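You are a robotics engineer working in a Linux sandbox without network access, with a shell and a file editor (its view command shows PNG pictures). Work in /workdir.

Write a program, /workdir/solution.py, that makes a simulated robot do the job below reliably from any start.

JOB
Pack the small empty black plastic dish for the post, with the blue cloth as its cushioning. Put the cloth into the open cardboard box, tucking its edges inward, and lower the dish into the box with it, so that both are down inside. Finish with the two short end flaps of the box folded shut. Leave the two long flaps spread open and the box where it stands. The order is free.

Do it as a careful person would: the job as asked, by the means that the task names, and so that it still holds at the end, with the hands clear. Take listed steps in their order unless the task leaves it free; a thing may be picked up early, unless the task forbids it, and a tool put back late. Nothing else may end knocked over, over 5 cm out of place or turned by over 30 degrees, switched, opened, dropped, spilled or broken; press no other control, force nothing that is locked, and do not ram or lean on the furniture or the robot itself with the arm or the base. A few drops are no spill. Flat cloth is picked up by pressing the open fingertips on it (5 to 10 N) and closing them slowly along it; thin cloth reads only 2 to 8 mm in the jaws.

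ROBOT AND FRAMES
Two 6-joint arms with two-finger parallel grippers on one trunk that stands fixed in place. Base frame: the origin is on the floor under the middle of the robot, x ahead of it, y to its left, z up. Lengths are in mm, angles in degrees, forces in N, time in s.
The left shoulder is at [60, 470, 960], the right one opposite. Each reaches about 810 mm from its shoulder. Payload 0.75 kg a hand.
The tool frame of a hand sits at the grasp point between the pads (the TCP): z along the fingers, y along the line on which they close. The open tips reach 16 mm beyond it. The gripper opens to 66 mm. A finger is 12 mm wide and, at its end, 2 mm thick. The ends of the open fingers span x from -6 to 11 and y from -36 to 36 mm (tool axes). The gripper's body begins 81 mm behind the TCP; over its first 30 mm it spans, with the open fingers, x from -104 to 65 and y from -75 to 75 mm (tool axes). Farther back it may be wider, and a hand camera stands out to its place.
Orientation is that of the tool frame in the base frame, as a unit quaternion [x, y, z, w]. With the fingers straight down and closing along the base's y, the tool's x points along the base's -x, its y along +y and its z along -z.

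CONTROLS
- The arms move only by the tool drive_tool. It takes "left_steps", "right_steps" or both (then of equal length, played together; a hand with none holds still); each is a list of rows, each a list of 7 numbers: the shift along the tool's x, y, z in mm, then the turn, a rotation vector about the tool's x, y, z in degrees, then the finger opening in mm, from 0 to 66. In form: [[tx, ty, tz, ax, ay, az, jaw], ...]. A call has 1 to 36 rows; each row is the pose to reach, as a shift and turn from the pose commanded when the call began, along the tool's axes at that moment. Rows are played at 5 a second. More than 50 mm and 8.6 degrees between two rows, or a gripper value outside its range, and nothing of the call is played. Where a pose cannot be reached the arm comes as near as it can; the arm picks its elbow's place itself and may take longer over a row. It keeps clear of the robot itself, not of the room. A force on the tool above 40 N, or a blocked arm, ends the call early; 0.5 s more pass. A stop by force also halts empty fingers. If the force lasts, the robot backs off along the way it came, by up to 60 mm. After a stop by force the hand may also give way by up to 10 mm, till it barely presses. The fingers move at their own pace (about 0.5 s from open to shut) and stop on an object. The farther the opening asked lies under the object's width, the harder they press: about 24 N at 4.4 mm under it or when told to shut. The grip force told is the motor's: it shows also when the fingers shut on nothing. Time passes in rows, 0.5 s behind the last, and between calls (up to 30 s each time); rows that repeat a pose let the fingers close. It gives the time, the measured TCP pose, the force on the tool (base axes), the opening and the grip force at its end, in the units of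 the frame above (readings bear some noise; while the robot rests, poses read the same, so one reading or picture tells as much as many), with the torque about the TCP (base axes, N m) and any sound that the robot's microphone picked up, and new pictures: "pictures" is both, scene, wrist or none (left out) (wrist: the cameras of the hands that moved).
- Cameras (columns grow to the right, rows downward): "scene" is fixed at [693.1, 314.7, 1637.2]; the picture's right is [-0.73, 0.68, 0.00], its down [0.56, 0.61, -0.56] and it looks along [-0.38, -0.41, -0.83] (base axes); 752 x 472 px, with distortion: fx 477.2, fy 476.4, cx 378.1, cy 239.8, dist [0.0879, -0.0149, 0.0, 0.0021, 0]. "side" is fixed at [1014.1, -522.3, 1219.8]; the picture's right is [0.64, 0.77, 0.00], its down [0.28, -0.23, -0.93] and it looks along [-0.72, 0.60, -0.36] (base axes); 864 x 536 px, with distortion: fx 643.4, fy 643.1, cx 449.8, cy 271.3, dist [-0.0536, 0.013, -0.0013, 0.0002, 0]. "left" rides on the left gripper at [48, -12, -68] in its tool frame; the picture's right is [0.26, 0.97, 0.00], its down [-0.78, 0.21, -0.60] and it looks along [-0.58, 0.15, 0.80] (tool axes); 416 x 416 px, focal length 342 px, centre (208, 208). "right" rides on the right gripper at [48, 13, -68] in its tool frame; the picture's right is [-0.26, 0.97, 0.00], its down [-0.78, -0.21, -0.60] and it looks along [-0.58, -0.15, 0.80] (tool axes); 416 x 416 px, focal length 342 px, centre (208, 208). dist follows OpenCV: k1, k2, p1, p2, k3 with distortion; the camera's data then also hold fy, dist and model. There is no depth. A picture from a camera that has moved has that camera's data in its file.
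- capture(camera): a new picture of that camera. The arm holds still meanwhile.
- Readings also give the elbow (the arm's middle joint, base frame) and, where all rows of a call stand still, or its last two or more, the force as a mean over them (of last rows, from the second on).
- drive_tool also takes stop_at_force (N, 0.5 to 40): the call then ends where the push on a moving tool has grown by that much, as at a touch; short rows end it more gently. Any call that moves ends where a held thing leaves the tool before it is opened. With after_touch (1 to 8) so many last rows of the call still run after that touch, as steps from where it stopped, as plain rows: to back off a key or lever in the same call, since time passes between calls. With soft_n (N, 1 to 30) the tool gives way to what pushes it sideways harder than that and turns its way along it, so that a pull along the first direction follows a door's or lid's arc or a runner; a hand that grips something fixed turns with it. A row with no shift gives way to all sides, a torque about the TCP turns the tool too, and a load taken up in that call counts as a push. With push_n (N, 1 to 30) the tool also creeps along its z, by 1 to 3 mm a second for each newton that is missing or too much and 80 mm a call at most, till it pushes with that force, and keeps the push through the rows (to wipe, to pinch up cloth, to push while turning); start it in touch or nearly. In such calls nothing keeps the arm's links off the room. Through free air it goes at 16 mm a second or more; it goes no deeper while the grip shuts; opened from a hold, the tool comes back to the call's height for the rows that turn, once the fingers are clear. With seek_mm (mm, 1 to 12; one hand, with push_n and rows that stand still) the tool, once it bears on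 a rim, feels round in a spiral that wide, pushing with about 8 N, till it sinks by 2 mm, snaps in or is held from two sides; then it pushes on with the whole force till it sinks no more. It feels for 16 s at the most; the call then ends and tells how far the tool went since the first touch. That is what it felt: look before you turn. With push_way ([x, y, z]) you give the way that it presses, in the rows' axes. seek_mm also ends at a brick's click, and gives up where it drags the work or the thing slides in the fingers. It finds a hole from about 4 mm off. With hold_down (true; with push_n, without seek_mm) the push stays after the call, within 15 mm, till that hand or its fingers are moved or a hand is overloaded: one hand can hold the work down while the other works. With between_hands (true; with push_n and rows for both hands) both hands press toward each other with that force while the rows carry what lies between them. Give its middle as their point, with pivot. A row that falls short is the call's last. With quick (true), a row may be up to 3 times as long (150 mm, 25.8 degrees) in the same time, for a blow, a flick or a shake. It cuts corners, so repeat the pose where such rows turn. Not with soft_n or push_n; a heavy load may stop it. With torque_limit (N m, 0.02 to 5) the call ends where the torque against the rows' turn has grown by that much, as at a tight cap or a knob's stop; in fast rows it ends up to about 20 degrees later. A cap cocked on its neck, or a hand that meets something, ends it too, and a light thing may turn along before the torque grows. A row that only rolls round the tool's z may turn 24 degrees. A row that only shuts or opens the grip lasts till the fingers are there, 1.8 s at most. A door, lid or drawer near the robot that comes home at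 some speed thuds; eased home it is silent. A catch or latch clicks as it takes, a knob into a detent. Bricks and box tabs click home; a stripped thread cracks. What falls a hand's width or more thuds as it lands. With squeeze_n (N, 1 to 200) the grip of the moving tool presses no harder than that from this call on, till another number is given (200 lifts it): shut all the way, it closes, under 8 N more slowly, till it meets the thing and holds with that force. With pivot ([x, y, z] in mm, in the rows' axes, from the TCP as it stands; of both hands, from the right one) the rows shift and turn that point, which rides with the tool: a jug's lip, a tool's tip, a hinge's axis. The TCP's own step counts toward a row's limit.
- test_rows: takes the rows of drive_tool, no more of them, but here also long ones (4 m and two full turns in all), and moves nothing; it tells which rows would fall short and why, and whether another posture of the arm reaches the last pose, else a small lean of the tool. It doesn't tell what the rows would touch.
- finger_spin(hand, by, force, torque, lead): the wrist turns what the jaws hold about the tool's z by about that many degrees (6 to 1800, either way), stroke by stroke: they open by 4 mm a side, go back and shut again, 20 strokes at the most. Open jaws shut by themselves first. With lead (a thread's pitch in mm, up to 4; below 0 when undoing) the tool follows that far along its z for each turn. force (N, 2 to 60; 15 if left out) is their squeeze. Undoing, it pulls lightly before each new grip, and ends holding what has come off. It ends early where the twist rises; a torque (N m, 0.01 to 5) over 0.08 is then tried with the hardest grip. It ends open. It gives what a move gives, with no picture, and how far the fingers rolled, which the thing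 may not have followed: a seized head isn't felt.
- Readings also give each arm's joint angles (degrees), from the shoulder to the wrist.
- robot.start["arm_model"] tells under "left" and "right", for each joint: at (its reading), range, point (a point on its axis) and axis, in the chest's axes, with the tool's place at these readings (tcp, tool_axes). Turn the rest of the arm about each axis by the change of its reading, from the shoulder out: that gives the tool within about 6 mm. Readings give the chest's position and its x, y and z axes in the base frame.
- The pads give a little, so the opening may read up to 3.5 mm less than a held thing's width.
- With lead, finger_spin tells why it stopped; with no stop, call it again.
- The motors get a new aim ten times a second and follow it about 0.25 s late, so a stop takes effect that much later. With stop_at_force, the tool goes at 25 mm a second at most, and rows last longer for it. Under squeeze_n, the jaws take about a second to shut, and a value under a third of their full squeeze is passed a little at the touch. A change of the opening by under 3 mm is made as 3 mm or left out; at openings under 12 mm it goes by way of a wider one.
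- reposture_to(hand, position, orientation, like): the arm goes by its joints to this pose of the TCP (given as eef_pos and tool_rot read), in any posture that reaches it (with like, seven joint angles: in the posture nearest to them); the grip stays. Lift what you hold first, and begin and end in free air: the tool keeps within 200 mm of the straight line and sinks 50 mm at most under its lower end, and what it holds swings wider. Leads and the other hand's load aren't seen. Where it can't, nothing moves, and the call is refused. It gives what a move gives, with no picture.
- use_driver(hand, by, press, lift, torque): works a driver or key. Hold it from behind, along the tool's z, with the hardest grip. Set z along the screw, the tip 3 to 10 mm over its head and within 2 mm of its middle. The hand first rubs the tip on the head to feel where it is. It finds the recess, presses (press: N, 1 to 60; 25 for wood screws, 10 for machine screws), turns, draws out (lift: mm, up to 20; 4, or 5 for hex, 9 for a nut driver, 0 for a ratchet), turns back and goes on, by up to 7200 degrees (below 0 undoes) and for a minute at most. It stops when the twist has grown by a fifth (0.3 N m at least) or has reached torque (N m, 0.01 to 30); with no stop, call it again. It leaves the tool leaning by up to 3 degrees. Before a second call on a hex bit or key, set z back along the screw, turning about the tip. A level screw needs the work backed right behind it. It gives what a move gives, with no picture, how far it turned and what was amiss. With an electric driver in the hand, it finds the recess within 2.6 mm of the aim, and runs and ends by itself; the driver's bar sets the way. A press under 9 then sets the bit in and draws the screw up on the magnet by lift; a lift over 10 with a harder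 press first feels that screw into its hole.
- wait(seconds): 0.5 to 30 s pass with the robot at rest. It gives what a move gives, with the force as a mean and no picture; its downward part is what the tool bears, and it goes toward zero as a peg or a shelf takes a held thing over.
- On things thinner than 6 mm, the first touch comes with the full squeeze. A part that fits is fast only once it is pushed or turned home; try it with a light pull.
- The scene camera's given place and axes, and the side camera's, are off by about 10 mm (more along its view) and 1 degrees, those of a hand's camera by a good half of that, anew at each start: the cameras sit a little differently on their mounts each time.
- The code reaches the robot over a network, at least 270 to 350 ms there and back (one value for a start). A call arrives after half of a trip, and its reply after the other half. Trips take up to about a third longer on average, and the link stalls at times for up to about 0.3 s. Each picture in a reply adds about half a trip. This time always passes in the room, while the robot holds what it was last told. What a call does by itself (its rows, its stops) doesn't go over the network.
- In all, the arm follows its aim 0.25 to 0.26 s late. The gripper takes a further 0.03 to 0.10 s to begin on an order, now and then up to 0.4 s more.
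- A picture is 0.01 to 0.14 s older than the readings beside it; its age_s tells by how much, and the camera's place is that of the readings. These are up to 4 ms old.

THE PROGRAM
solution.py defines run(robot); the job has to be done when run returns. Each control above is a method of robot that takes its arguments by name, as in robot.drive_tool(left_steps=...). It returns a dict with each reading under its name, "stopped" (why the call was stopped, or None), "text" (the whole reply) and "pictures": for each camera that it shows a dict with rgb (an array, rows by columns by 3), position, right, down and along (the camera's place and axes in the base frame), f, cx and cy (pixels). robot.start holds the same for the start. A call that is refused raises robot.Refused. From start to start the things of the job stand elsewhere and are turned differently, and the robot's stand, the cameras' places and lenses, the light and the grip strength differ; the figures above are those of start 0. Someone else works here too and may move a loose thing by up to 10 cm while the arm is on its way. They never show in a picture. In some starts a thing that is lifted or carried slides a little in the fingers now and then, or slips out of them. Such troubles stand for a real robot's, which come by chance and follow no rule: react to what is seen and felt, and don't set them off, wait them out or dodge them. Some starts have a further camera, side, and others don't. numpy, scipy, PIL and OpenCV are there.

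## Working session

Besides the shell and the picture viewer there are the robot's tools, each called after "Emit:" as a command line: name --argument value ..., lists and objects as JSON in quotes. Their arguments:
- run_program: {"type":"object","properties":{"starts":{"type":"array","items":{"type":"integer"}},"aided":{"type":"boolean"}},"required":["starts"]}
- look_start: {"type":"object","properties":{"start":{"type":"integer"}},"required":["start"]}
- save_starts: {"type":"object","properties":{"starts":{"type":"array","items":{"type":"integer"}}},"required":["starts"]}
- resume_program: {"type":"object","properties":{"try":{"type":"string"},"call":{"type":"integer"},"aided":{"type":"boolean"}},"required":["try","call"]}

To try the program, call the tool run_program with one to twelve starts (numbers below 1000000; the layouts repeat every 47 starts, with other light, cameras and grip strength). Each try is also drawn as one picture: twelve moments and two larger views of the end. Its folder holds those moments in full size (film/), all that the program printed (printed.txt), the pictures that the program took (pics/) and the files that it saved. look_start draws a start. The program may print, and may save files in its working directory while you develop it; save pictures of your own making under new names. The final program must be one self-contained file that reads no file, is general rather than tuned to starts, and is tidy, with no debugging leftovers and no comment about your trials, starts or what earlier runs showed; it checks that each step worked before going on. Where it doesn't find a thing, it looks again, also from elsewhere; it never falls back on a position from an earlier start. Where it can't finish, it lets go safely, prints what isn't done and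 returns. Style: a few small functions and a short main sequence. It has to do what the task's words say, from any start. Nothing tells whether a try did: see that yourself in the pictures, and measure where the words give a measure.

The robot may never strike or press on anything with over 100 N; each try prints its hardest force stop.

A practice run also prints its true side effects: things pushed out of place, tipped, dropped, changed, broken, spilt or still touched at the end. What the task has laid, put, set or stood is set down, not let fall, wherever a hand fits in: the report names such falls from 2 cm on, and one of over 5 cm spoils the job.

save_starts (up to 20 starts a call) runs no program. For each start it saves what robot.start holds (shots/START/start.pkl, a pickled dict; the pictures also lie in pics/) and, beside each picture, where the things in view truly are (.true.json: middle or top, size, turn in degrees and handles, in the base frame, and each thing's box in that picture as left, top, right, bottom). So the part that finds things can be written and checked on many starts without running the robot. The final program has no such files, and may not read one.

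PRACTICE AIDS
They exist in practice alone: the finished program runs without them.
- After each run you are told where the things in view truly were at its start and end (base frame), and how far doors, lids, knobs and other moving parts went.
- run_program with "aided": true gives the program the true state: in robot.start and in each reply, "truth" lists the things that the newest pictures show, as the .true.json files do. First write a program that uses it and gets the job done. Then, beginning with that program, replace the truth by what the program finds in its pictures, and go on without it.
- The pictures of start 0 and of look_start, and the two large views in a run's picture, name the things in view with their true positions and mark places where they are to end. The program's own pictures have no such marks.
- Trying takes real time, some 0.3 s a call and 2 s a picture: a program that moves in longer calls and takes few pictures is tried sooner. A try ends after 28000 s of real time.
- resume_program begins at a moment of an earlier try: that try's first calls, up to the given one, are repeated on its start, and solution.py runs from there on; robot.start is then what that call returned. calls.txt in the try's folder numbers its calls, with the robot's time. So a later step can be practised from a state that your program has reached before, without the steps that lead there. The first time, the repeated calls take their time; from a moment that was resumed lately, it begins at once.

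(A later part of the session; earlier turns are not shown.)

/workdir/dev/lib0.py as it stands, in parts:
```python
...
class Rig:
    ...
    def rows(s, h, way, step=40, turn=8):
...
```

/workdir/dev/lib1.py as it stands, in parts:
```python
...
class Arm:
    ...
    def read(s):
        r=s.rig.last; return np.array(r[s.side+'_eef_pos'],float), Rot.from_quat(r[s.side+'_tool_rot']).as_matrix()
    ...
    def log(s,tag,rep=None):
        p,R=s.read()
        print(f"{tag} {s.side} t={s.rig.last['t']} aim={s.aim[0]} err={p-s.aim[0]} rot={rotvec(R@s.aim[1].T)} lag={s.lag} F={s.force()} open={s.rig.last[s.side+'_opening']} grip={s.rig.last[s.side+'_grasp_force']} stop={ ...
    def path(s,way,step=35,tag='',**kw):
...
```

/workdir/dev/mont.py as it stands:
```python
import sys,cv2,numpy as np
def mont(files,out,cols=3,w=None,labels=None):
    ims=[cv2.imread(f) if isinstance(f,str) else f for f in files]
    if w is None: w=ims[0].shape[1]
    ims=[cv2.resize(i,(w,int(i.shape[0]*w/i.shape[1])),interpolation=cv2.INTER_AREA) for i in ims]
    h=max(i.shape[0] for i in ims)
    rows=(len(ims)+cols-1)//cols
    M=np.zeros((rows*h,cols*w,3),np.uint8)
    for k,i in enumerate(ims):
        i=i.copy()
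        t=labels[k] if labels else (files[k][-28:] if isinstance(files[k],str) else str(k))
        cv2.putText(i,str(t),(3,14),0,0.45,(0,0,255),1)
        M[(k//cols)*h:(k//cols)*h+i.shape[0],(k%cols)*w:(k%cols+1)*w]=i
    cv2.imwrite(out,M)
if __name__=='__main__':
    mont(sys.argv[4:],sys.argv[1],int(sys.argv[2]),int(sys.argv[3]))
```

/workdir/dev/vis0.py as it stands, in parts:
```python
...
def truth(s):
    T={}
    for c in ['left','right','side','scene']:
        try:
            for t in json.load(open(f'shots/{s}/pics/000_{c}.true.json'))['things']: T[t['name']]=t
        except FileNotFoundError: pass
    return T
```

View /workdir/dev/m1.png

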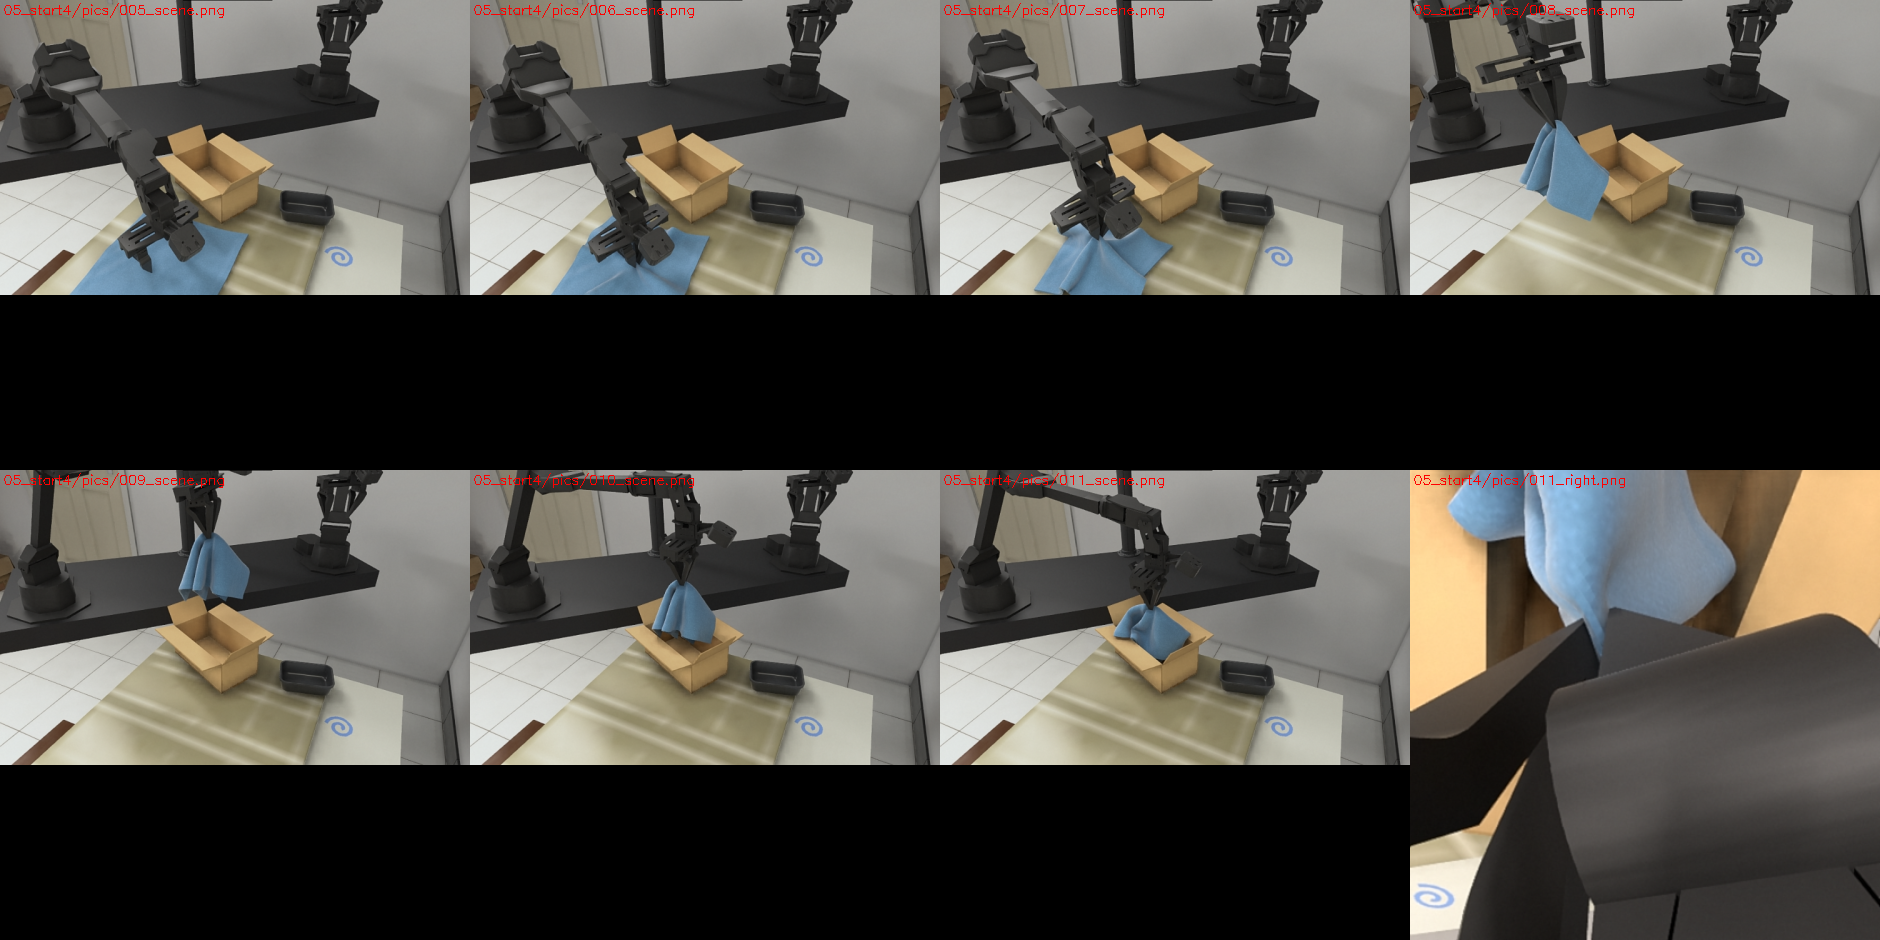

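```bash
mkdir -p /workdir/src && cd /workdir && cat > src/p1.py <<'E'
"""Pack the cloth and the dish into the cardboard box and fold its short flaps shut.

Lengths are in mm and angles in degrees. A pose is a 4 x 4 matrix.
"""
from itertools import product

import cv2
import numpy as np
from numpy.linalg import inv, norm
from scipy.ndimage import map_coordinates
from scipy.optimize import least_squares
from scipy.spatial.transform import Rotation

X, Y, Z = np.eye(3)
TABLE = 761.0                                   # height of the work top
TRAVEL = TABLE + 220                            # an empty hand clears everything here
BOX_X, BOX_Y, FLOOR, RIM = 101.0, 55.0, 6.0, 86.0   # inside of the box, from its foot
FLAP, FLAP_OPEN, FLAP_SHUT = 54.5, -30.0, 90.0  # length and angles from upright
DISH_X, DISH_Y, DISH_Z, TAPER = 61.0, 39.0, 38.0, 10.0
CLOTH = 130.0                                   # half its side
UPPER_ARM, FOREARM, HAND = 305.9, 300.0, 199.7
STRETCH = 583.0                                 # farthest from shoulder to wrist
TIP, WIDE = 16.0, 66.0                          # fingertips beyond the TCP, full opening


# Geometry

def shift(x=0.0, y=0.0, z=0.0):
    pose = np.eye(4)
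    pose[:3, 3] = x, y, z
    return pose


def turn(axis, angle=1.0):
    pose = np.eye(4)
    pose[:3, :3] = cv2.Rodrigues(np.radians(np.multiply(axis, float(angle))))[0]
    return pose


def turn_vector(pose):
    return Rotation.from_matrix(pose[:3, :3]).as_rotvec(degrees=True)


def turned_in_place(pose, vector):
    return shift(*pose[:3, 3]) @ turn(vector) @ shift(*-pose[:3, 3]) @ pose


def on_table(x, y, yaw=0.0):
    return shift(x, y, TABLE) @ turn(Z, yaw)


def apply(pose, points):
    return np.asarray(points) @ pose[:3, :3].T + pose[:3, 3]


def bearing(vector):
    return np.degrees(np.arctan2(vector[1], vector[0]))


DOWN = turn(Y, 180)                             # fingers straight down


# Shapes, each a list of convex point sets in the thing's own frame

def rectangle(x0, x1, y0, y1, z=0.0):
    return np.array([(x0, y0, z), (x1, y0, z), (x1, y1, z), (x0, y1, z)], float)


def hinge(end):
    """Frame of a short flap's hinge (end 0 or 180): y along it, x into the box, z up."""
    return turn(Z, end) @ shift(-BOX_X, 0, RIM)


def flap_plate(frame, angle, half_width):
    return apply(frame @ turn(Y, angle - 90), rectangle(0, FLAP, -half_width, half_width))


def box_plates(flaps):
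    """Long flaps, short flaps at their angles (None leaves one out), walls and floor."""
    floor = rectangle(-BOX_X, BOX_X, -BOX_Y, BOX_Y, FLOOR)
    top = floor + (RIM - FLOOR) * Z
    longs = [flap_plate(turn(Z, side) @ shift(-BOX_Y, 0, RIM + 3), -80, BOX_X + 2) for side in (90, -90)]
    shorts = [flap_plate(hinge(end), angle, BOX_Y - 1) for end, angle in flaps.items() if angle is not None]
    walls = [(floor[i - 1], floor[i], top[i], top[i - 1]) for i in range(4)]
    return np.array(longs + shorts + walls + [floor])


def rounded(half_x, half_y, radius, z):
    angles = np.radians([quarter + a for quarter in (0, 90, 180, 270) for a in (1, 23, 45, 67, 89)])
    arc = np.c_[np.cos(angles), np.sin(angles)]
    return np.c_[np.sign(arc) * (half_x - radius, half_y - radius) + radius * arc, np.full(len(arc), z)]


DISH_SHAPE = [np.r_[rounded(DISH_X, DISH_Y, 16, DISH_Z), rounded(DISH_X - 8, DISH_Y - 8, 10, 0)]]
CLOTH_SHAPE = [rectangle(-CLOTH, CLOTH, -CLOTH, CLOTH, 3)]


def hand_shape(jaw):
    """Fingers, gripper body, both hand cameras and wrist, each between two rectangles."""
    parts = []
    for side in (1, -1):
        inner = side * jaw / 2
        root = rectangle(-18, 29, inner, inner + side * 24, -45)
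        parts += [(rectangle(-4, 8, inner, inner + side * 3, TIP), root), (root, root - 27 * Z)]
    for outline, front, back in (((-22, 27, -75, 75), -72, -98), ((30, 66, -30, 30), -60, -100),
                                 ((-112, -25, -27, 27), -90, -135), ((-35, 35, -35, 35), -98, -222)):
        parts.append((rectangle(*outline, front), rectangle(*outline, back)))
    return [np.concatenate(part) for part in parts]


def along(start, end, spacing):
    return np.linspace(start, end, int(norm(end - start) / spacing) + 2)
E
cat > src/p2.py <<'E'


# Seeing

CELL = 3.0
GRID = np.stack(np.broadcast_arrays(np.arange(90, 1000, CELL)[:, None], np.arange(-750, 750, CELL), TABLE), -1)


class View:
    """One picture, with the robot masked out, its colours balanced, and a view from above."""

    def __init__(self, picture, robot_shape):
        self.pose = shift(*picture["position"])
        axes = np.transpose([picture["right"], picture["down"], picture["along"]])
        self.pose[:3, :3] = Rotation.from_matrix(axes).as_matrix()
        self.focal = np.array([picture["f"], picture.get("fy", picture["f"])])
        self.centre = np.array([picture["cx"], picture["cy"]]) - 0.5
        self.lens = picture.get("dist", np.zeros(5))
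        logs = np.log(cv2.GaussianBlur(picture["rgb"].astype(np.float32), (0, 0), 1) + 10)
        self.light = logs.mean(axis=2)
        robot = self.silhouette(robot_shape) > 0
        self.free = 1 - cv2.dilate(np.uint8(robot), np.ones((31, 31)))
        grey = robot & (self.light <= np.median(self.light[robot])) if robot.any() else self.free > 0
        self.warmth = logs[..., 0] - logs[..., 2]
        self.warmth -= np.median(self.warmth[grey])

    def project(self, points, pose=None):
        """Pixels of these points; those behind the camera land far outside the picture."""
        local = apply(inv(self.pose if pose is None else pose), points)
        x, y = np.moveaxis(local[..., :2] / np.maximum(local[..., 2:], 1), -1, 0)
        k1, k2, p1, p2 = self.lens[:4]
        r2 = np.minimum(x * x + y * y, 1.5)
        gain = 1 + k1 * r2 + k2 * r2 * r2
        bent = np.stack([x * gain + 2 * p1 * x * y + p2 * (r2 + 2 * x * x),
                         y * gain + 2 * p2 * x * y + p1 * (r2 + 2 * y * y)], -1)
        return np.where(local[..., 2:] > 1, np.clip(bent * self.focal + self.centre, -9999, 9999), -9999)

    def silhouette(self, shape):
        outlines = [self.project(part) for part in shape]
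        return filled(self.light.shape, [pixels for pixels in outlines if (pixels > -9999).all()])

    def hide(self, shape):
        self.free = self.free * (1 - self.silhouette(shape))

    def sample(self, image, points):
        pixels = self.project(points).astype(np.float32)
        return cv2.remap(image.astype(np.float32), pixels, None, cv2.INTER_LINEAR)

    def card(self):
        return np.clip((self.warmth - 0.25) / 0.4, 0, 1)

    def blue(self):
        return np.clip((-self.warmth - 0.05) / 0.2, 0, 1)

    def dark(self):
        bright = np.percentile(self.light, 80)
        return np.clip((bright - 0.3 - self.light) / 0.6, 0, 1) * np.clip(2 - np.abs(self.warmth) / 0.2, 0, 1)


def filled(size, outlines):
    mask = np.zeros(size, np.uint8)
    for outline in outlines:
        cv2.fillConvexPoly(mask, cv2.convexHull(np.int32(np.round(outline * 8))), 1, shift=3)
    return mask


def stencil(view, shape, pose, half):
    """The shape's outline as the camera throws it on the table, and a ring around that."""
    eye, outlines = view.pose[:3, 3], []
    for part in shape:
        rays = apply(pose, part) - eye
        spots = eye + rays * (TABLE - eye[2]) / rays[:, 2:]
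        outlines.append((spots - pose[:3, 3])[:, 1::-1] / CELL + half)
    inside = filled((2 * half + 1,) * 2, outlines)
    ring = cv2.dilate(inside, cv2.getStructuringElement(cv2.MORPH_ELLIPSE, (13, 13))) - inside
    return inside, ring


def agreement(colour, seen, masks):
    """For each place: how clearly the colour fills the first mask and not the second (up to 1)."""
    stats = []
    for mask in masks:
        weight, total, squares = (cv2.filter2D(seen * colour ** power, -1, np.float32(mask / mask.sum()),
                                               borderType=cv2.BORDER_CONSTANT) for power in range(3))
        weight = np.maximum(weight, 1e-3)
        stats.append((weight, total / weight, np.maximum(squares / weight - (total / weight) ** 2, 0)))
    (seen_in, mean_in, spread_in), (seen_out, mean_out, spread_out) = stats
    step = (mean_in - mean_out) / 2
    coverage = np.minimum(seen_in, seen_out)
    return step / np.sqrt(step ** 2 + (spread_in + spread_out) / 2 + 0.03) * np.minimum(coverage * 3, coverage ** 0.15)


def match(view, colour, shape, allowed):
    """Best score and pose for a shape of this colour on the allowed cells of the table."""
    top, seen = view.sample(colour, GRID), view.sample(view.free, GRID)
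    eye, points = view.pose[:3, 3], np.concatenate(shape)
    size = norm(points[:, :2], axis=1).max()
    scale = (eye[2] - TABLE) / (eye[2] - TABLE - 0.7 * points[:, 2].max())
    lump = cv2.GaussianBlur(top * seen, (0, 0), size / CELL / 2) * allowed
    spot, yaw, score = GRID[np.unravel_index(lump.argmax(), lump.shape)][:2], 0.0, 0.0
    for turns in (range(0, 180, 15), range(0, 180, 10), range(-6, 7, 3)):
        half = int((size * scale + (scale - 1) * 1.5 * norm(spot - eye[:2]) + 40) / CELL)
        found = []
        for angle in np.add(turns, yaw):
            scores = allowed * agreement(top, seen, stencil(view, shape, on_table(*spot, angle), half))
            found.append((scores.max(), angle, *GRID[np.unravel_index(scores.argmax(), scores.shape)][:2]))
        score, yaw, *place = max(found)
        spot = spot + (place - spot) / scale
    return score, on_table(*spot, yaw)
E
cat > src/p3a.py <<'E'


# Arms

class Arm:
    def __init__(self, side):
        self.side = side
        self.shoulder = np.array([60.0, 470.0 if side == "left" else -470.0, 960.0])

    def joints(self, pose):
        """Waist, rise of the upper arm, bend of the elbow and the three wrist angles."""
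        wrist = apply(pose, -HAND * Z) - self.shoulder
        span = min(norm(wrist), UPPER_ARM + FOREARM - 1)
        bend = np.arccos((span ** 2 - UPPER_ARM ** 2 - FOREARM ** 2) / (2 * UPPER_ARM * FOREARM))
        rise = np.arcsin(wrist[2] / norm(wrist)) + np.arcsin(FOREARM * np.sin(bend) / span)
        arm = [bearing(wrist), *np.degrees([rise, bend])]
        rest = turn(Y, arm[1] - arm[2]) @ turn(Z, -arm[0]) @ pose @ turn(Y, -90)
        return np.r_[arm, Rotation.from_matrix(rest[:3, :3]).as_euler("XYX", degrees=True)]

    def shape(self, reply):
        pose = shift(*reply[self.side + "_eef_pos"])
        pose[:3, :3] = Rotation.from_quat(reply[self.side + "_tool_rot"]).as_matrix()
        cube = 45 * np.array(list(product((-1, 1), repeat=3)))
        chain = [self.shoulder - 100 * Z, self.shoulder, reply[self.side + "_elbow"], apply(pose, -HAND * Z)]
        links = [np.r_[cube + a, cube + b] for a, b in zip(chain, chain[1:])]
        return [apply(pose, part) for part in hand_shape(reply[self.side + "_opening"])] + links
E
cat > dev/t1.py <<'E'
import sys,pickle,time,json;sys.path.insert(0,'dev')
from mont import mont
from vis0 import truth
exec(open('src/p1.py').read()+open('src/p2.py').read()+open('src/p3a.py').read())
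np.set_printoptions(precision=2, suppress=True, linewidth=200)
arms=[Arm('left'),Arm('right')]
ims=[];rows=[]
for s in range(60):
    st=pickle.load(open(f'shots/{s}/start.pkl','rb'));T=truth(s)
    b=T['open cardboard box'];B=on_table(*b['centre'][:2],b['yaw'])
    for cam in ('scene','right','left'):
        sh=[p for a in arms for p in (a.shape(st) if cam!=a.side else a.shape(st)[0:4:2])]
        v=View(st['pictures'][cam],sh)
        raw=np.log(cv2.GaussianBlur(st['pictures'][cam]['rgb'].astype(np.float32), (0, 0), 1) + 10);raw=raw[...,0]-raw[...,2]
        off=np.median(raw-v.warmth)
        m=(cv2.erode(v.silhouette(apply(B,box_plates({0:-30,180:-30}))),np.ones((15,15)))*v.free)>0
        c=(cv2.erode(v.silhouette([np.array(T['wiping cloth']['corners'])])*(1-v.silhouette(apply(B,box_plates({0:-30,180:-30})))),np.ones((15,15)))*v.free)>0
        if m.sum()>300 and c.sum()>300: rows.append((cam=='scene',off,np.percentile(raw[m],15),np.median(raw[c])))
        if s<4:
            im=st['pictures'][cam]['rgb'][...,::-1].copy();im[v.free==0]=im[v.free==0]//2+[0,0,100]
            ims+=[im,np.uint8(255*np.dstack([v.blue(),v.dark(),v.card()]))]
r=np.array(rows)
for k in (0,1):
    a=r[r[:,0]==k];print(k,len(a),'off',np.percentile(a[:,1],[0,10,50,90,100]))
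    for j in (2,3): print('  raw',np.percentile(a[:,j],[0,10,50,90,100]),'bal',np.percentile(a[:,j]-a[:,1],[0,10,50,90,100]))
mont(ims,'dev/m1.png',6,310)
E
python3 dev/t1.py
```

```text
0 66 off [-0.08 -0.03  0.06  0.12  0.28]
  raw [0.2  0.42 0.52 0.59 0.73] bal [0.17 0.43 0.46 0.48 0.52]
  raw [-0.61 -0.54 -0.44 -0.37 -0.27] bal [-0.56 -0.54 -0.52 -0.47 -0.41]
1 60 off [-0.05 -0.02  0.04  0.13  0.17]
  raw [0.42 0.45 0.5  0.6  0.65] bal [0.39 0.44 0.47 0.49 0.5 ]
  raw [-0.56 -0.54 -0.47 -0.38 -0.34] bal [-0.55 -0.54 -0.52 -0.47 -0.43]
```

View /workdir/dev/m1.png

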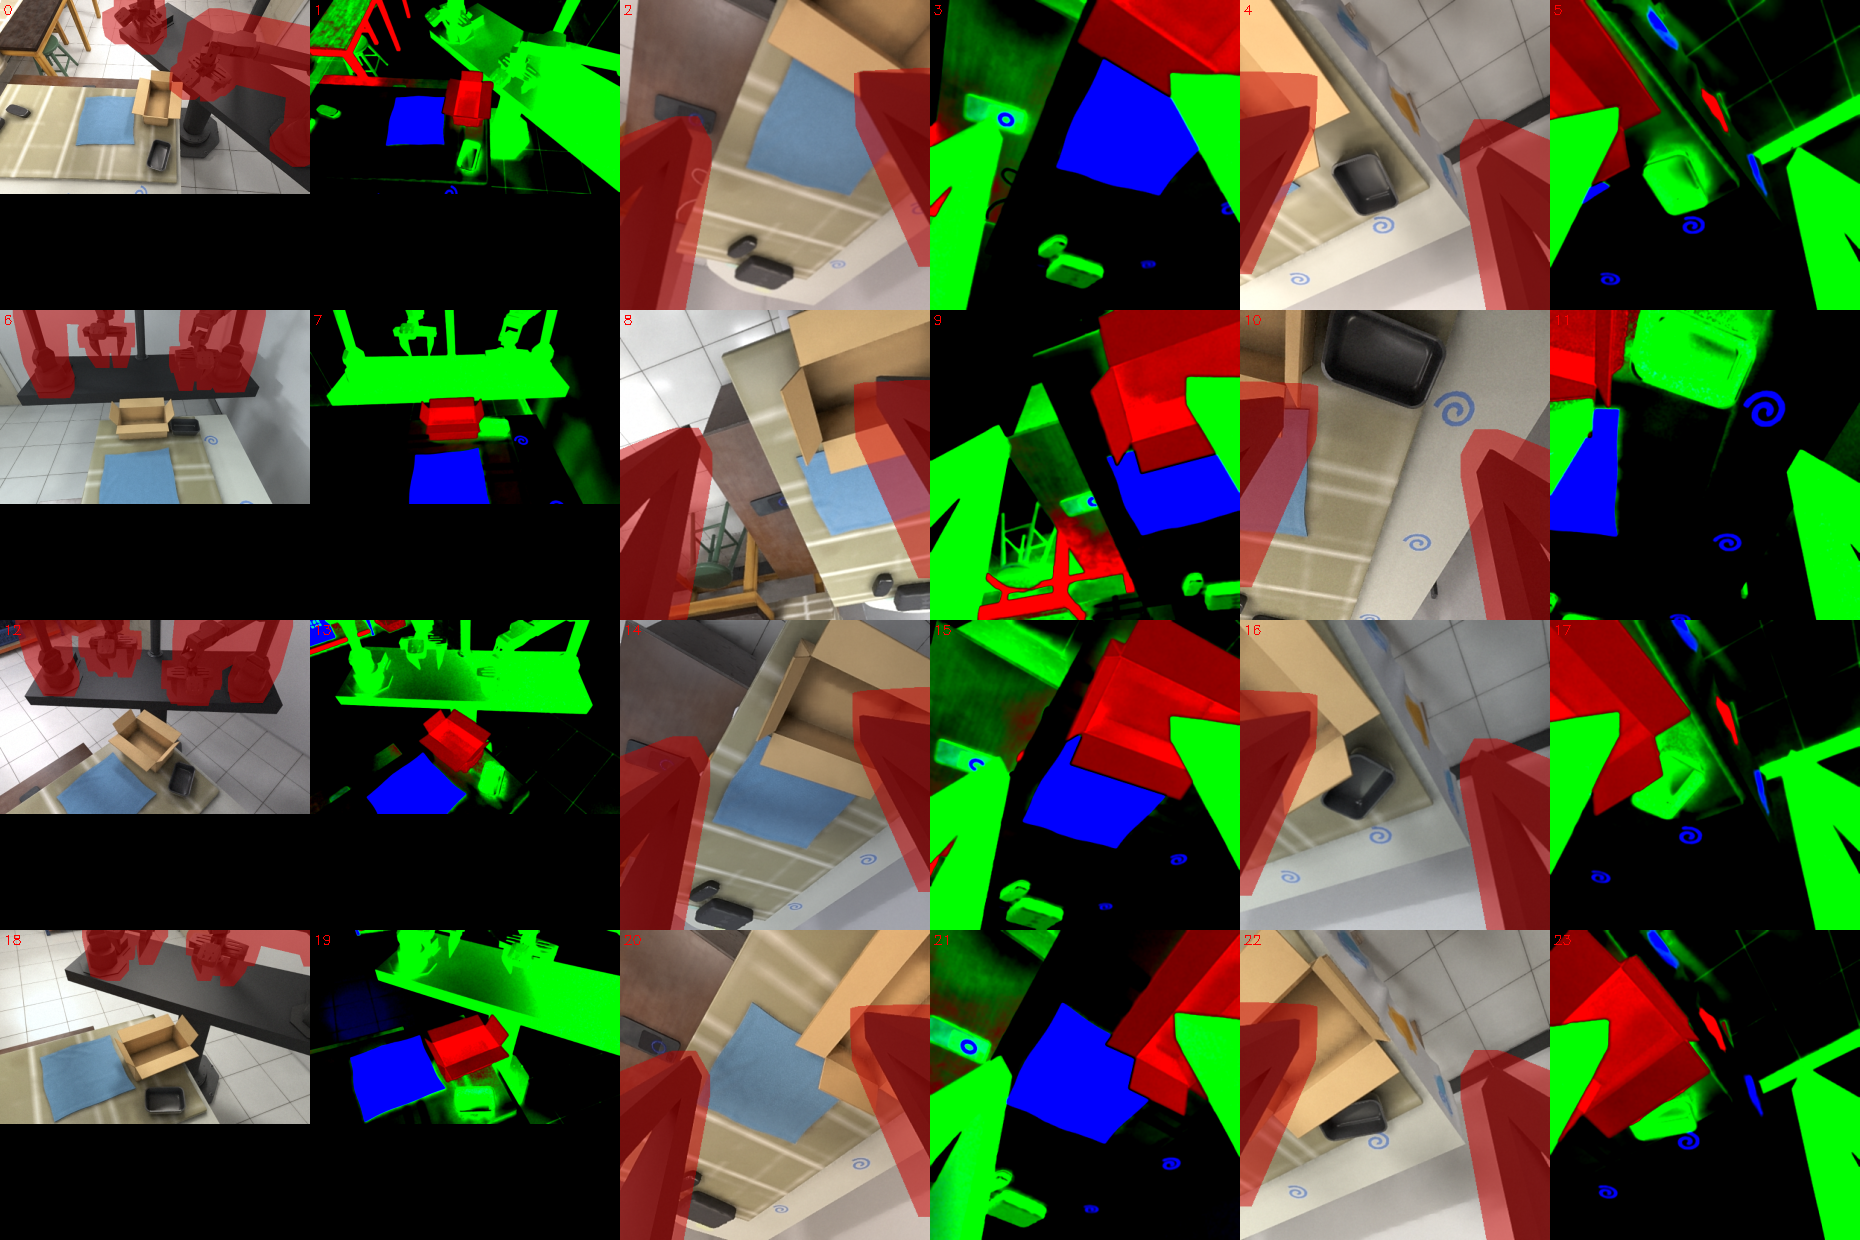

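```bash
cd /workdir && python3 - <<'E'
import re
s=open('src/p2.py').read()
s=s.replace("(self.warmth - 0.25) / 0.4","(self.warmth - 0.25) / 0.2").replace("(-self.warmth - 0.05) / 0.2","(-self.warmth - 0.15) / 0.2")
s=s.replace("np.clip((bright - 0.3 - self.light) / 0.6, 0, 1) * np.clip(2 - np.abs(self.warmth) / 0.2, 0, 1)","np.clip((bright - 0.2 - self.light) / 0.7, 0, 1) * np.clip(1.5 - np.abs(self.warmth) / 0.15, 0, 1)")
open('src/p2.py','w').write(s)
E
cat > dev/t2.py <<'E'
import sys,pickle,time,json;sys.path.insert(0,'dev')
from mont import mont
from vis0 import truth
exec(open('src/p1.py').read()+open('src/p2.py').read()+open('src/p3a.py').read())
np.set_printoptions(precision=2, suppress=True, linewidth=200)
arms=[Arm('left'),Arm('right')]
allowed=(np.min([norm(GRID[...,:2]-a.shoulder[:2],axis=2) for a in arms],0)<800)&(GRID[...,0]>230)
ims=[]
def err(P,t,off=0,mod=180): return '%4.0f %4.0f'%(norm(P[:2,3]-t['centre'][:2]),(bearing(P[:,0])-t.get('yaw',0)-off+mod/2)%mod-mod/2)
for s in range(int(sys.argv[1]),int(sys.argv[2])):
    st=pickle.load(open(f'shots/{s}/start.pkl','rb'));T=truth(s);t0=time.time()
    v=View(st['pictures']['scene'],[p for a in arms for p in a.shape(st)])
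    BS=box_plates({0:-30,180:-30})
    sb,B=match(v,v.card(),BS,allowed);v.hide(apply(B,BS))
    sd,D=match(v,v.dark(),DISH_SHAPE,allowed)
    sc,C=match(v,v.blue(),CLOTH_SHAPE,allowed)
    print(s,'box %.2f'%sb,err(B,T['open cardboard box']),'| dish %.2f'%sd,err(D,T['small plastic tub'],90),'| cloth %.2f'%sc,err(C,T['wiping cloth'],0,90)[:4],'%.1f'%(time.time()-t0))
E
(OMP_NUM_THREADS=1 python3 dev/t2.py 0 30 > /tmp/a.txt & OMP_NUM_THREADS=1 python3 dev/t2.py 30 60 > /tmp/b.txt; wait); cat /tmp/a.txt /tmp/b.txt
```

```text
0 box 0.72   16   -2 | dish 0.78   18    2 | cloth 0.87   21 4.2
1 box 0.78   16    0 | dish 0.84   21   -1 | cloth 0.85   17 5.0
2 box 0.84    4   -1 | dish 0.88    3   -1 | cloth 0.85    2 4.4
3 box 0.85   25   -1 | dish 0.80   28   -2 | cloth 0.86   31 4.4
4 box 0.68    7    2 | dish 0.87   10   -1 | cloth 0.76   15 5.0
5 box 0.84   19   -2 | dish 0.86   10   -3 | cloth 0.84    8 4.8
6 box 0.84   40    1 | dish 0.83   31    0 | cloth 0.82   36 4.6
7 box 0.83   16    0 | dish 0.80   14    3 | cloth 0.89    9 4.8
8 box 0.82   19    1 | dish 0.82   11   -1 | cloth 0.87   10 4.2
9 box 0.84   17   -1 | dish 0.72   15    0 | cloth 0.85   13 4.9
10 box 0.72   21   -3 | dish 0.84   11    1 | cloth 0.89   13 5.1
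11 box 0.84   10   -1 | dish 0.87    8    0 | cloth 0.84    5 4.4
12 box 0.84    9    0 | dish 0.81    4    1 | cloth 0.84    3 4.7
13 box 0.82   11   -1 | dish 0.81   11   -1 | cloth 0.83   11 4.9
14 box 0.85    9    1 | dish 0.85    6   -1 | cloth 0.85    7 4.4
15 box 0.86    1    0 | dish 0.88   11   -2 | cloth 0.84    9 4.2
16 box 0.79   37    4 | dish 0.81   24    2 | cloth 0.82   22 4.3
17 box 0.74    8   -1 | dish 0.84    4    1 | cloth 0.82    5 4.7
18 box 0.82   46   -1 | dish 0.86   42    1 | cloth 0.82   33 4.7
19 box 0.80   16    1 | dish 0.86   10    2 | cloth 0.84    8 4.8
20 box 0.79   22    1 | dish 0.86   13   -2 | cloth 0.86   18 4.2
21 box 0.70   17    0 | dish 0.87   19   -1 | cloth 0.80    6 4.9
22 box 0.87    7   -1 | dish 0.80   14    0 | cloth 0.83    5 4.6
23 box 0.75   25    2 | dish 0.87   25    2 | cloth 0.84   22 4.4
24 box 0.84   14    0 | dish 0.85   17    1 | cloth 0.87   14 4.5
25 box 0.80    6    0 | dish 0.86    9    3 | cloth 0.85    6 5.0
26 box 0.83   34    0 | dish 0.72   27    2 | cloth 0.84   29 5.0
27 box 0.69   27    1 | dish 0.86   31    1 | cloth 0.80   23 4.9
28 box 0.75   10    2 | dish 0.86   17    1 | cloth 0.89   18 4.7
29 box 0.82   49    1 | dish 0.82   22   -1 | cloth 0.81   36 4.5
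30 box 0.78    9   -1 | dish 0.87   14   -2 | cloth 0.87   12 4.4
31 box 0.80   15    1 | dish 0.89   24   -3 | cloth 0.87   18 4.7
32 box 0.85   22    1 | dish 0.82   29    1 | cloth 0.26  205 4.6
33 box 0.79   21   -2 | dish 0.79   15    1 | cloth 0.88   16 4.5
34 box 0.83   20    2 | dish 0.88   17    0 | cloth 0.84   18 4.3
35 box 0.87   35    1 | dish 0.66   24    2 | cloth 0.85   31 4.8
36 box 0.85    7   -2 | dish 0.88    7    1 | cloth 0.83    8 4.6
37 box 0.84   18    0 | dish 0.85   10    3 | cloth 0.86   11 4.5
38 box 0.87   17    0 | dish 0.79    4   -1 | cloth 0.86    4 4.8
39 box 0.79   13    1 | dish 0.86    5    3 | cloth 0.84    5 5.2
40 box 0.75    4   -3 | dish 0.86   13   -2 | cloth 0.90   12 4.7
41 box 0.73    8    0 | dish 0.87   16   -3 | cloth 0.89   12 4.7
42 box 0.81   15    0 | dish 0.80    8   -2 | cloth 0.88   10 4.4
43 box 0.85   32    0 | dish 0.87   29   -3 | cloth 0.88   17 4.7
44 box 0.75   13   -1 | dish 0.86   18    0 | cloth 0.84   16 4.5
45 box 0.83   16   -1 | dish 0.88   22    2 | cloth 0.87   22 4.3
46 box 0.78   16   -2 | dish 0.87   12   -2 | cloth 0.82    8 4.5
47 box 0.72   19   -1 | dish 0.86   33    2 | cloth 0.88   24 4.3
48 box 0.85   27    3 | dish 0.83   17    5 | cloth 0.82   16 4.3
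49 box 0.72   47   -0 | dish 0.85   58    5 | cloth 0.84   47 4.8
50 box 0.84    8   -1 | dish 0.87    9    2 | cloth 0.84   13 4.5
51 box 0.81   31    3 | dish 0.69   19    2 | cloth 0.86   32 4.4
52 box 0.82    8   -2 | dish 0.89    4   -3 | cloth 0.85    6 4.2
53 box 0.82   16    1 | dish 0.71    8    0 | cloth 0.88   11 4.8
54 box 0.79   41    0 | dish 0.88   41    1 | cloth 0.85   41 5.1
55 box 0.81    1    1 | dish 0.89    4   -2 | cloth 0.89    3 4.3
56 box 0.83   12    2 | dish 0.82   10    3 | cloth 0.83   14 5.1
57 box 0.80    9    0 | dish 0.87   14   -2 | cloth 0.85   13 4.6
58 box 0.72    6   -1 | dish 0.82    4   -3 | cloth 0.85    5 4.0
59 box 0.86   23    0 | dish 0.83   13    1 | cloth 0.84   16 4.1
```

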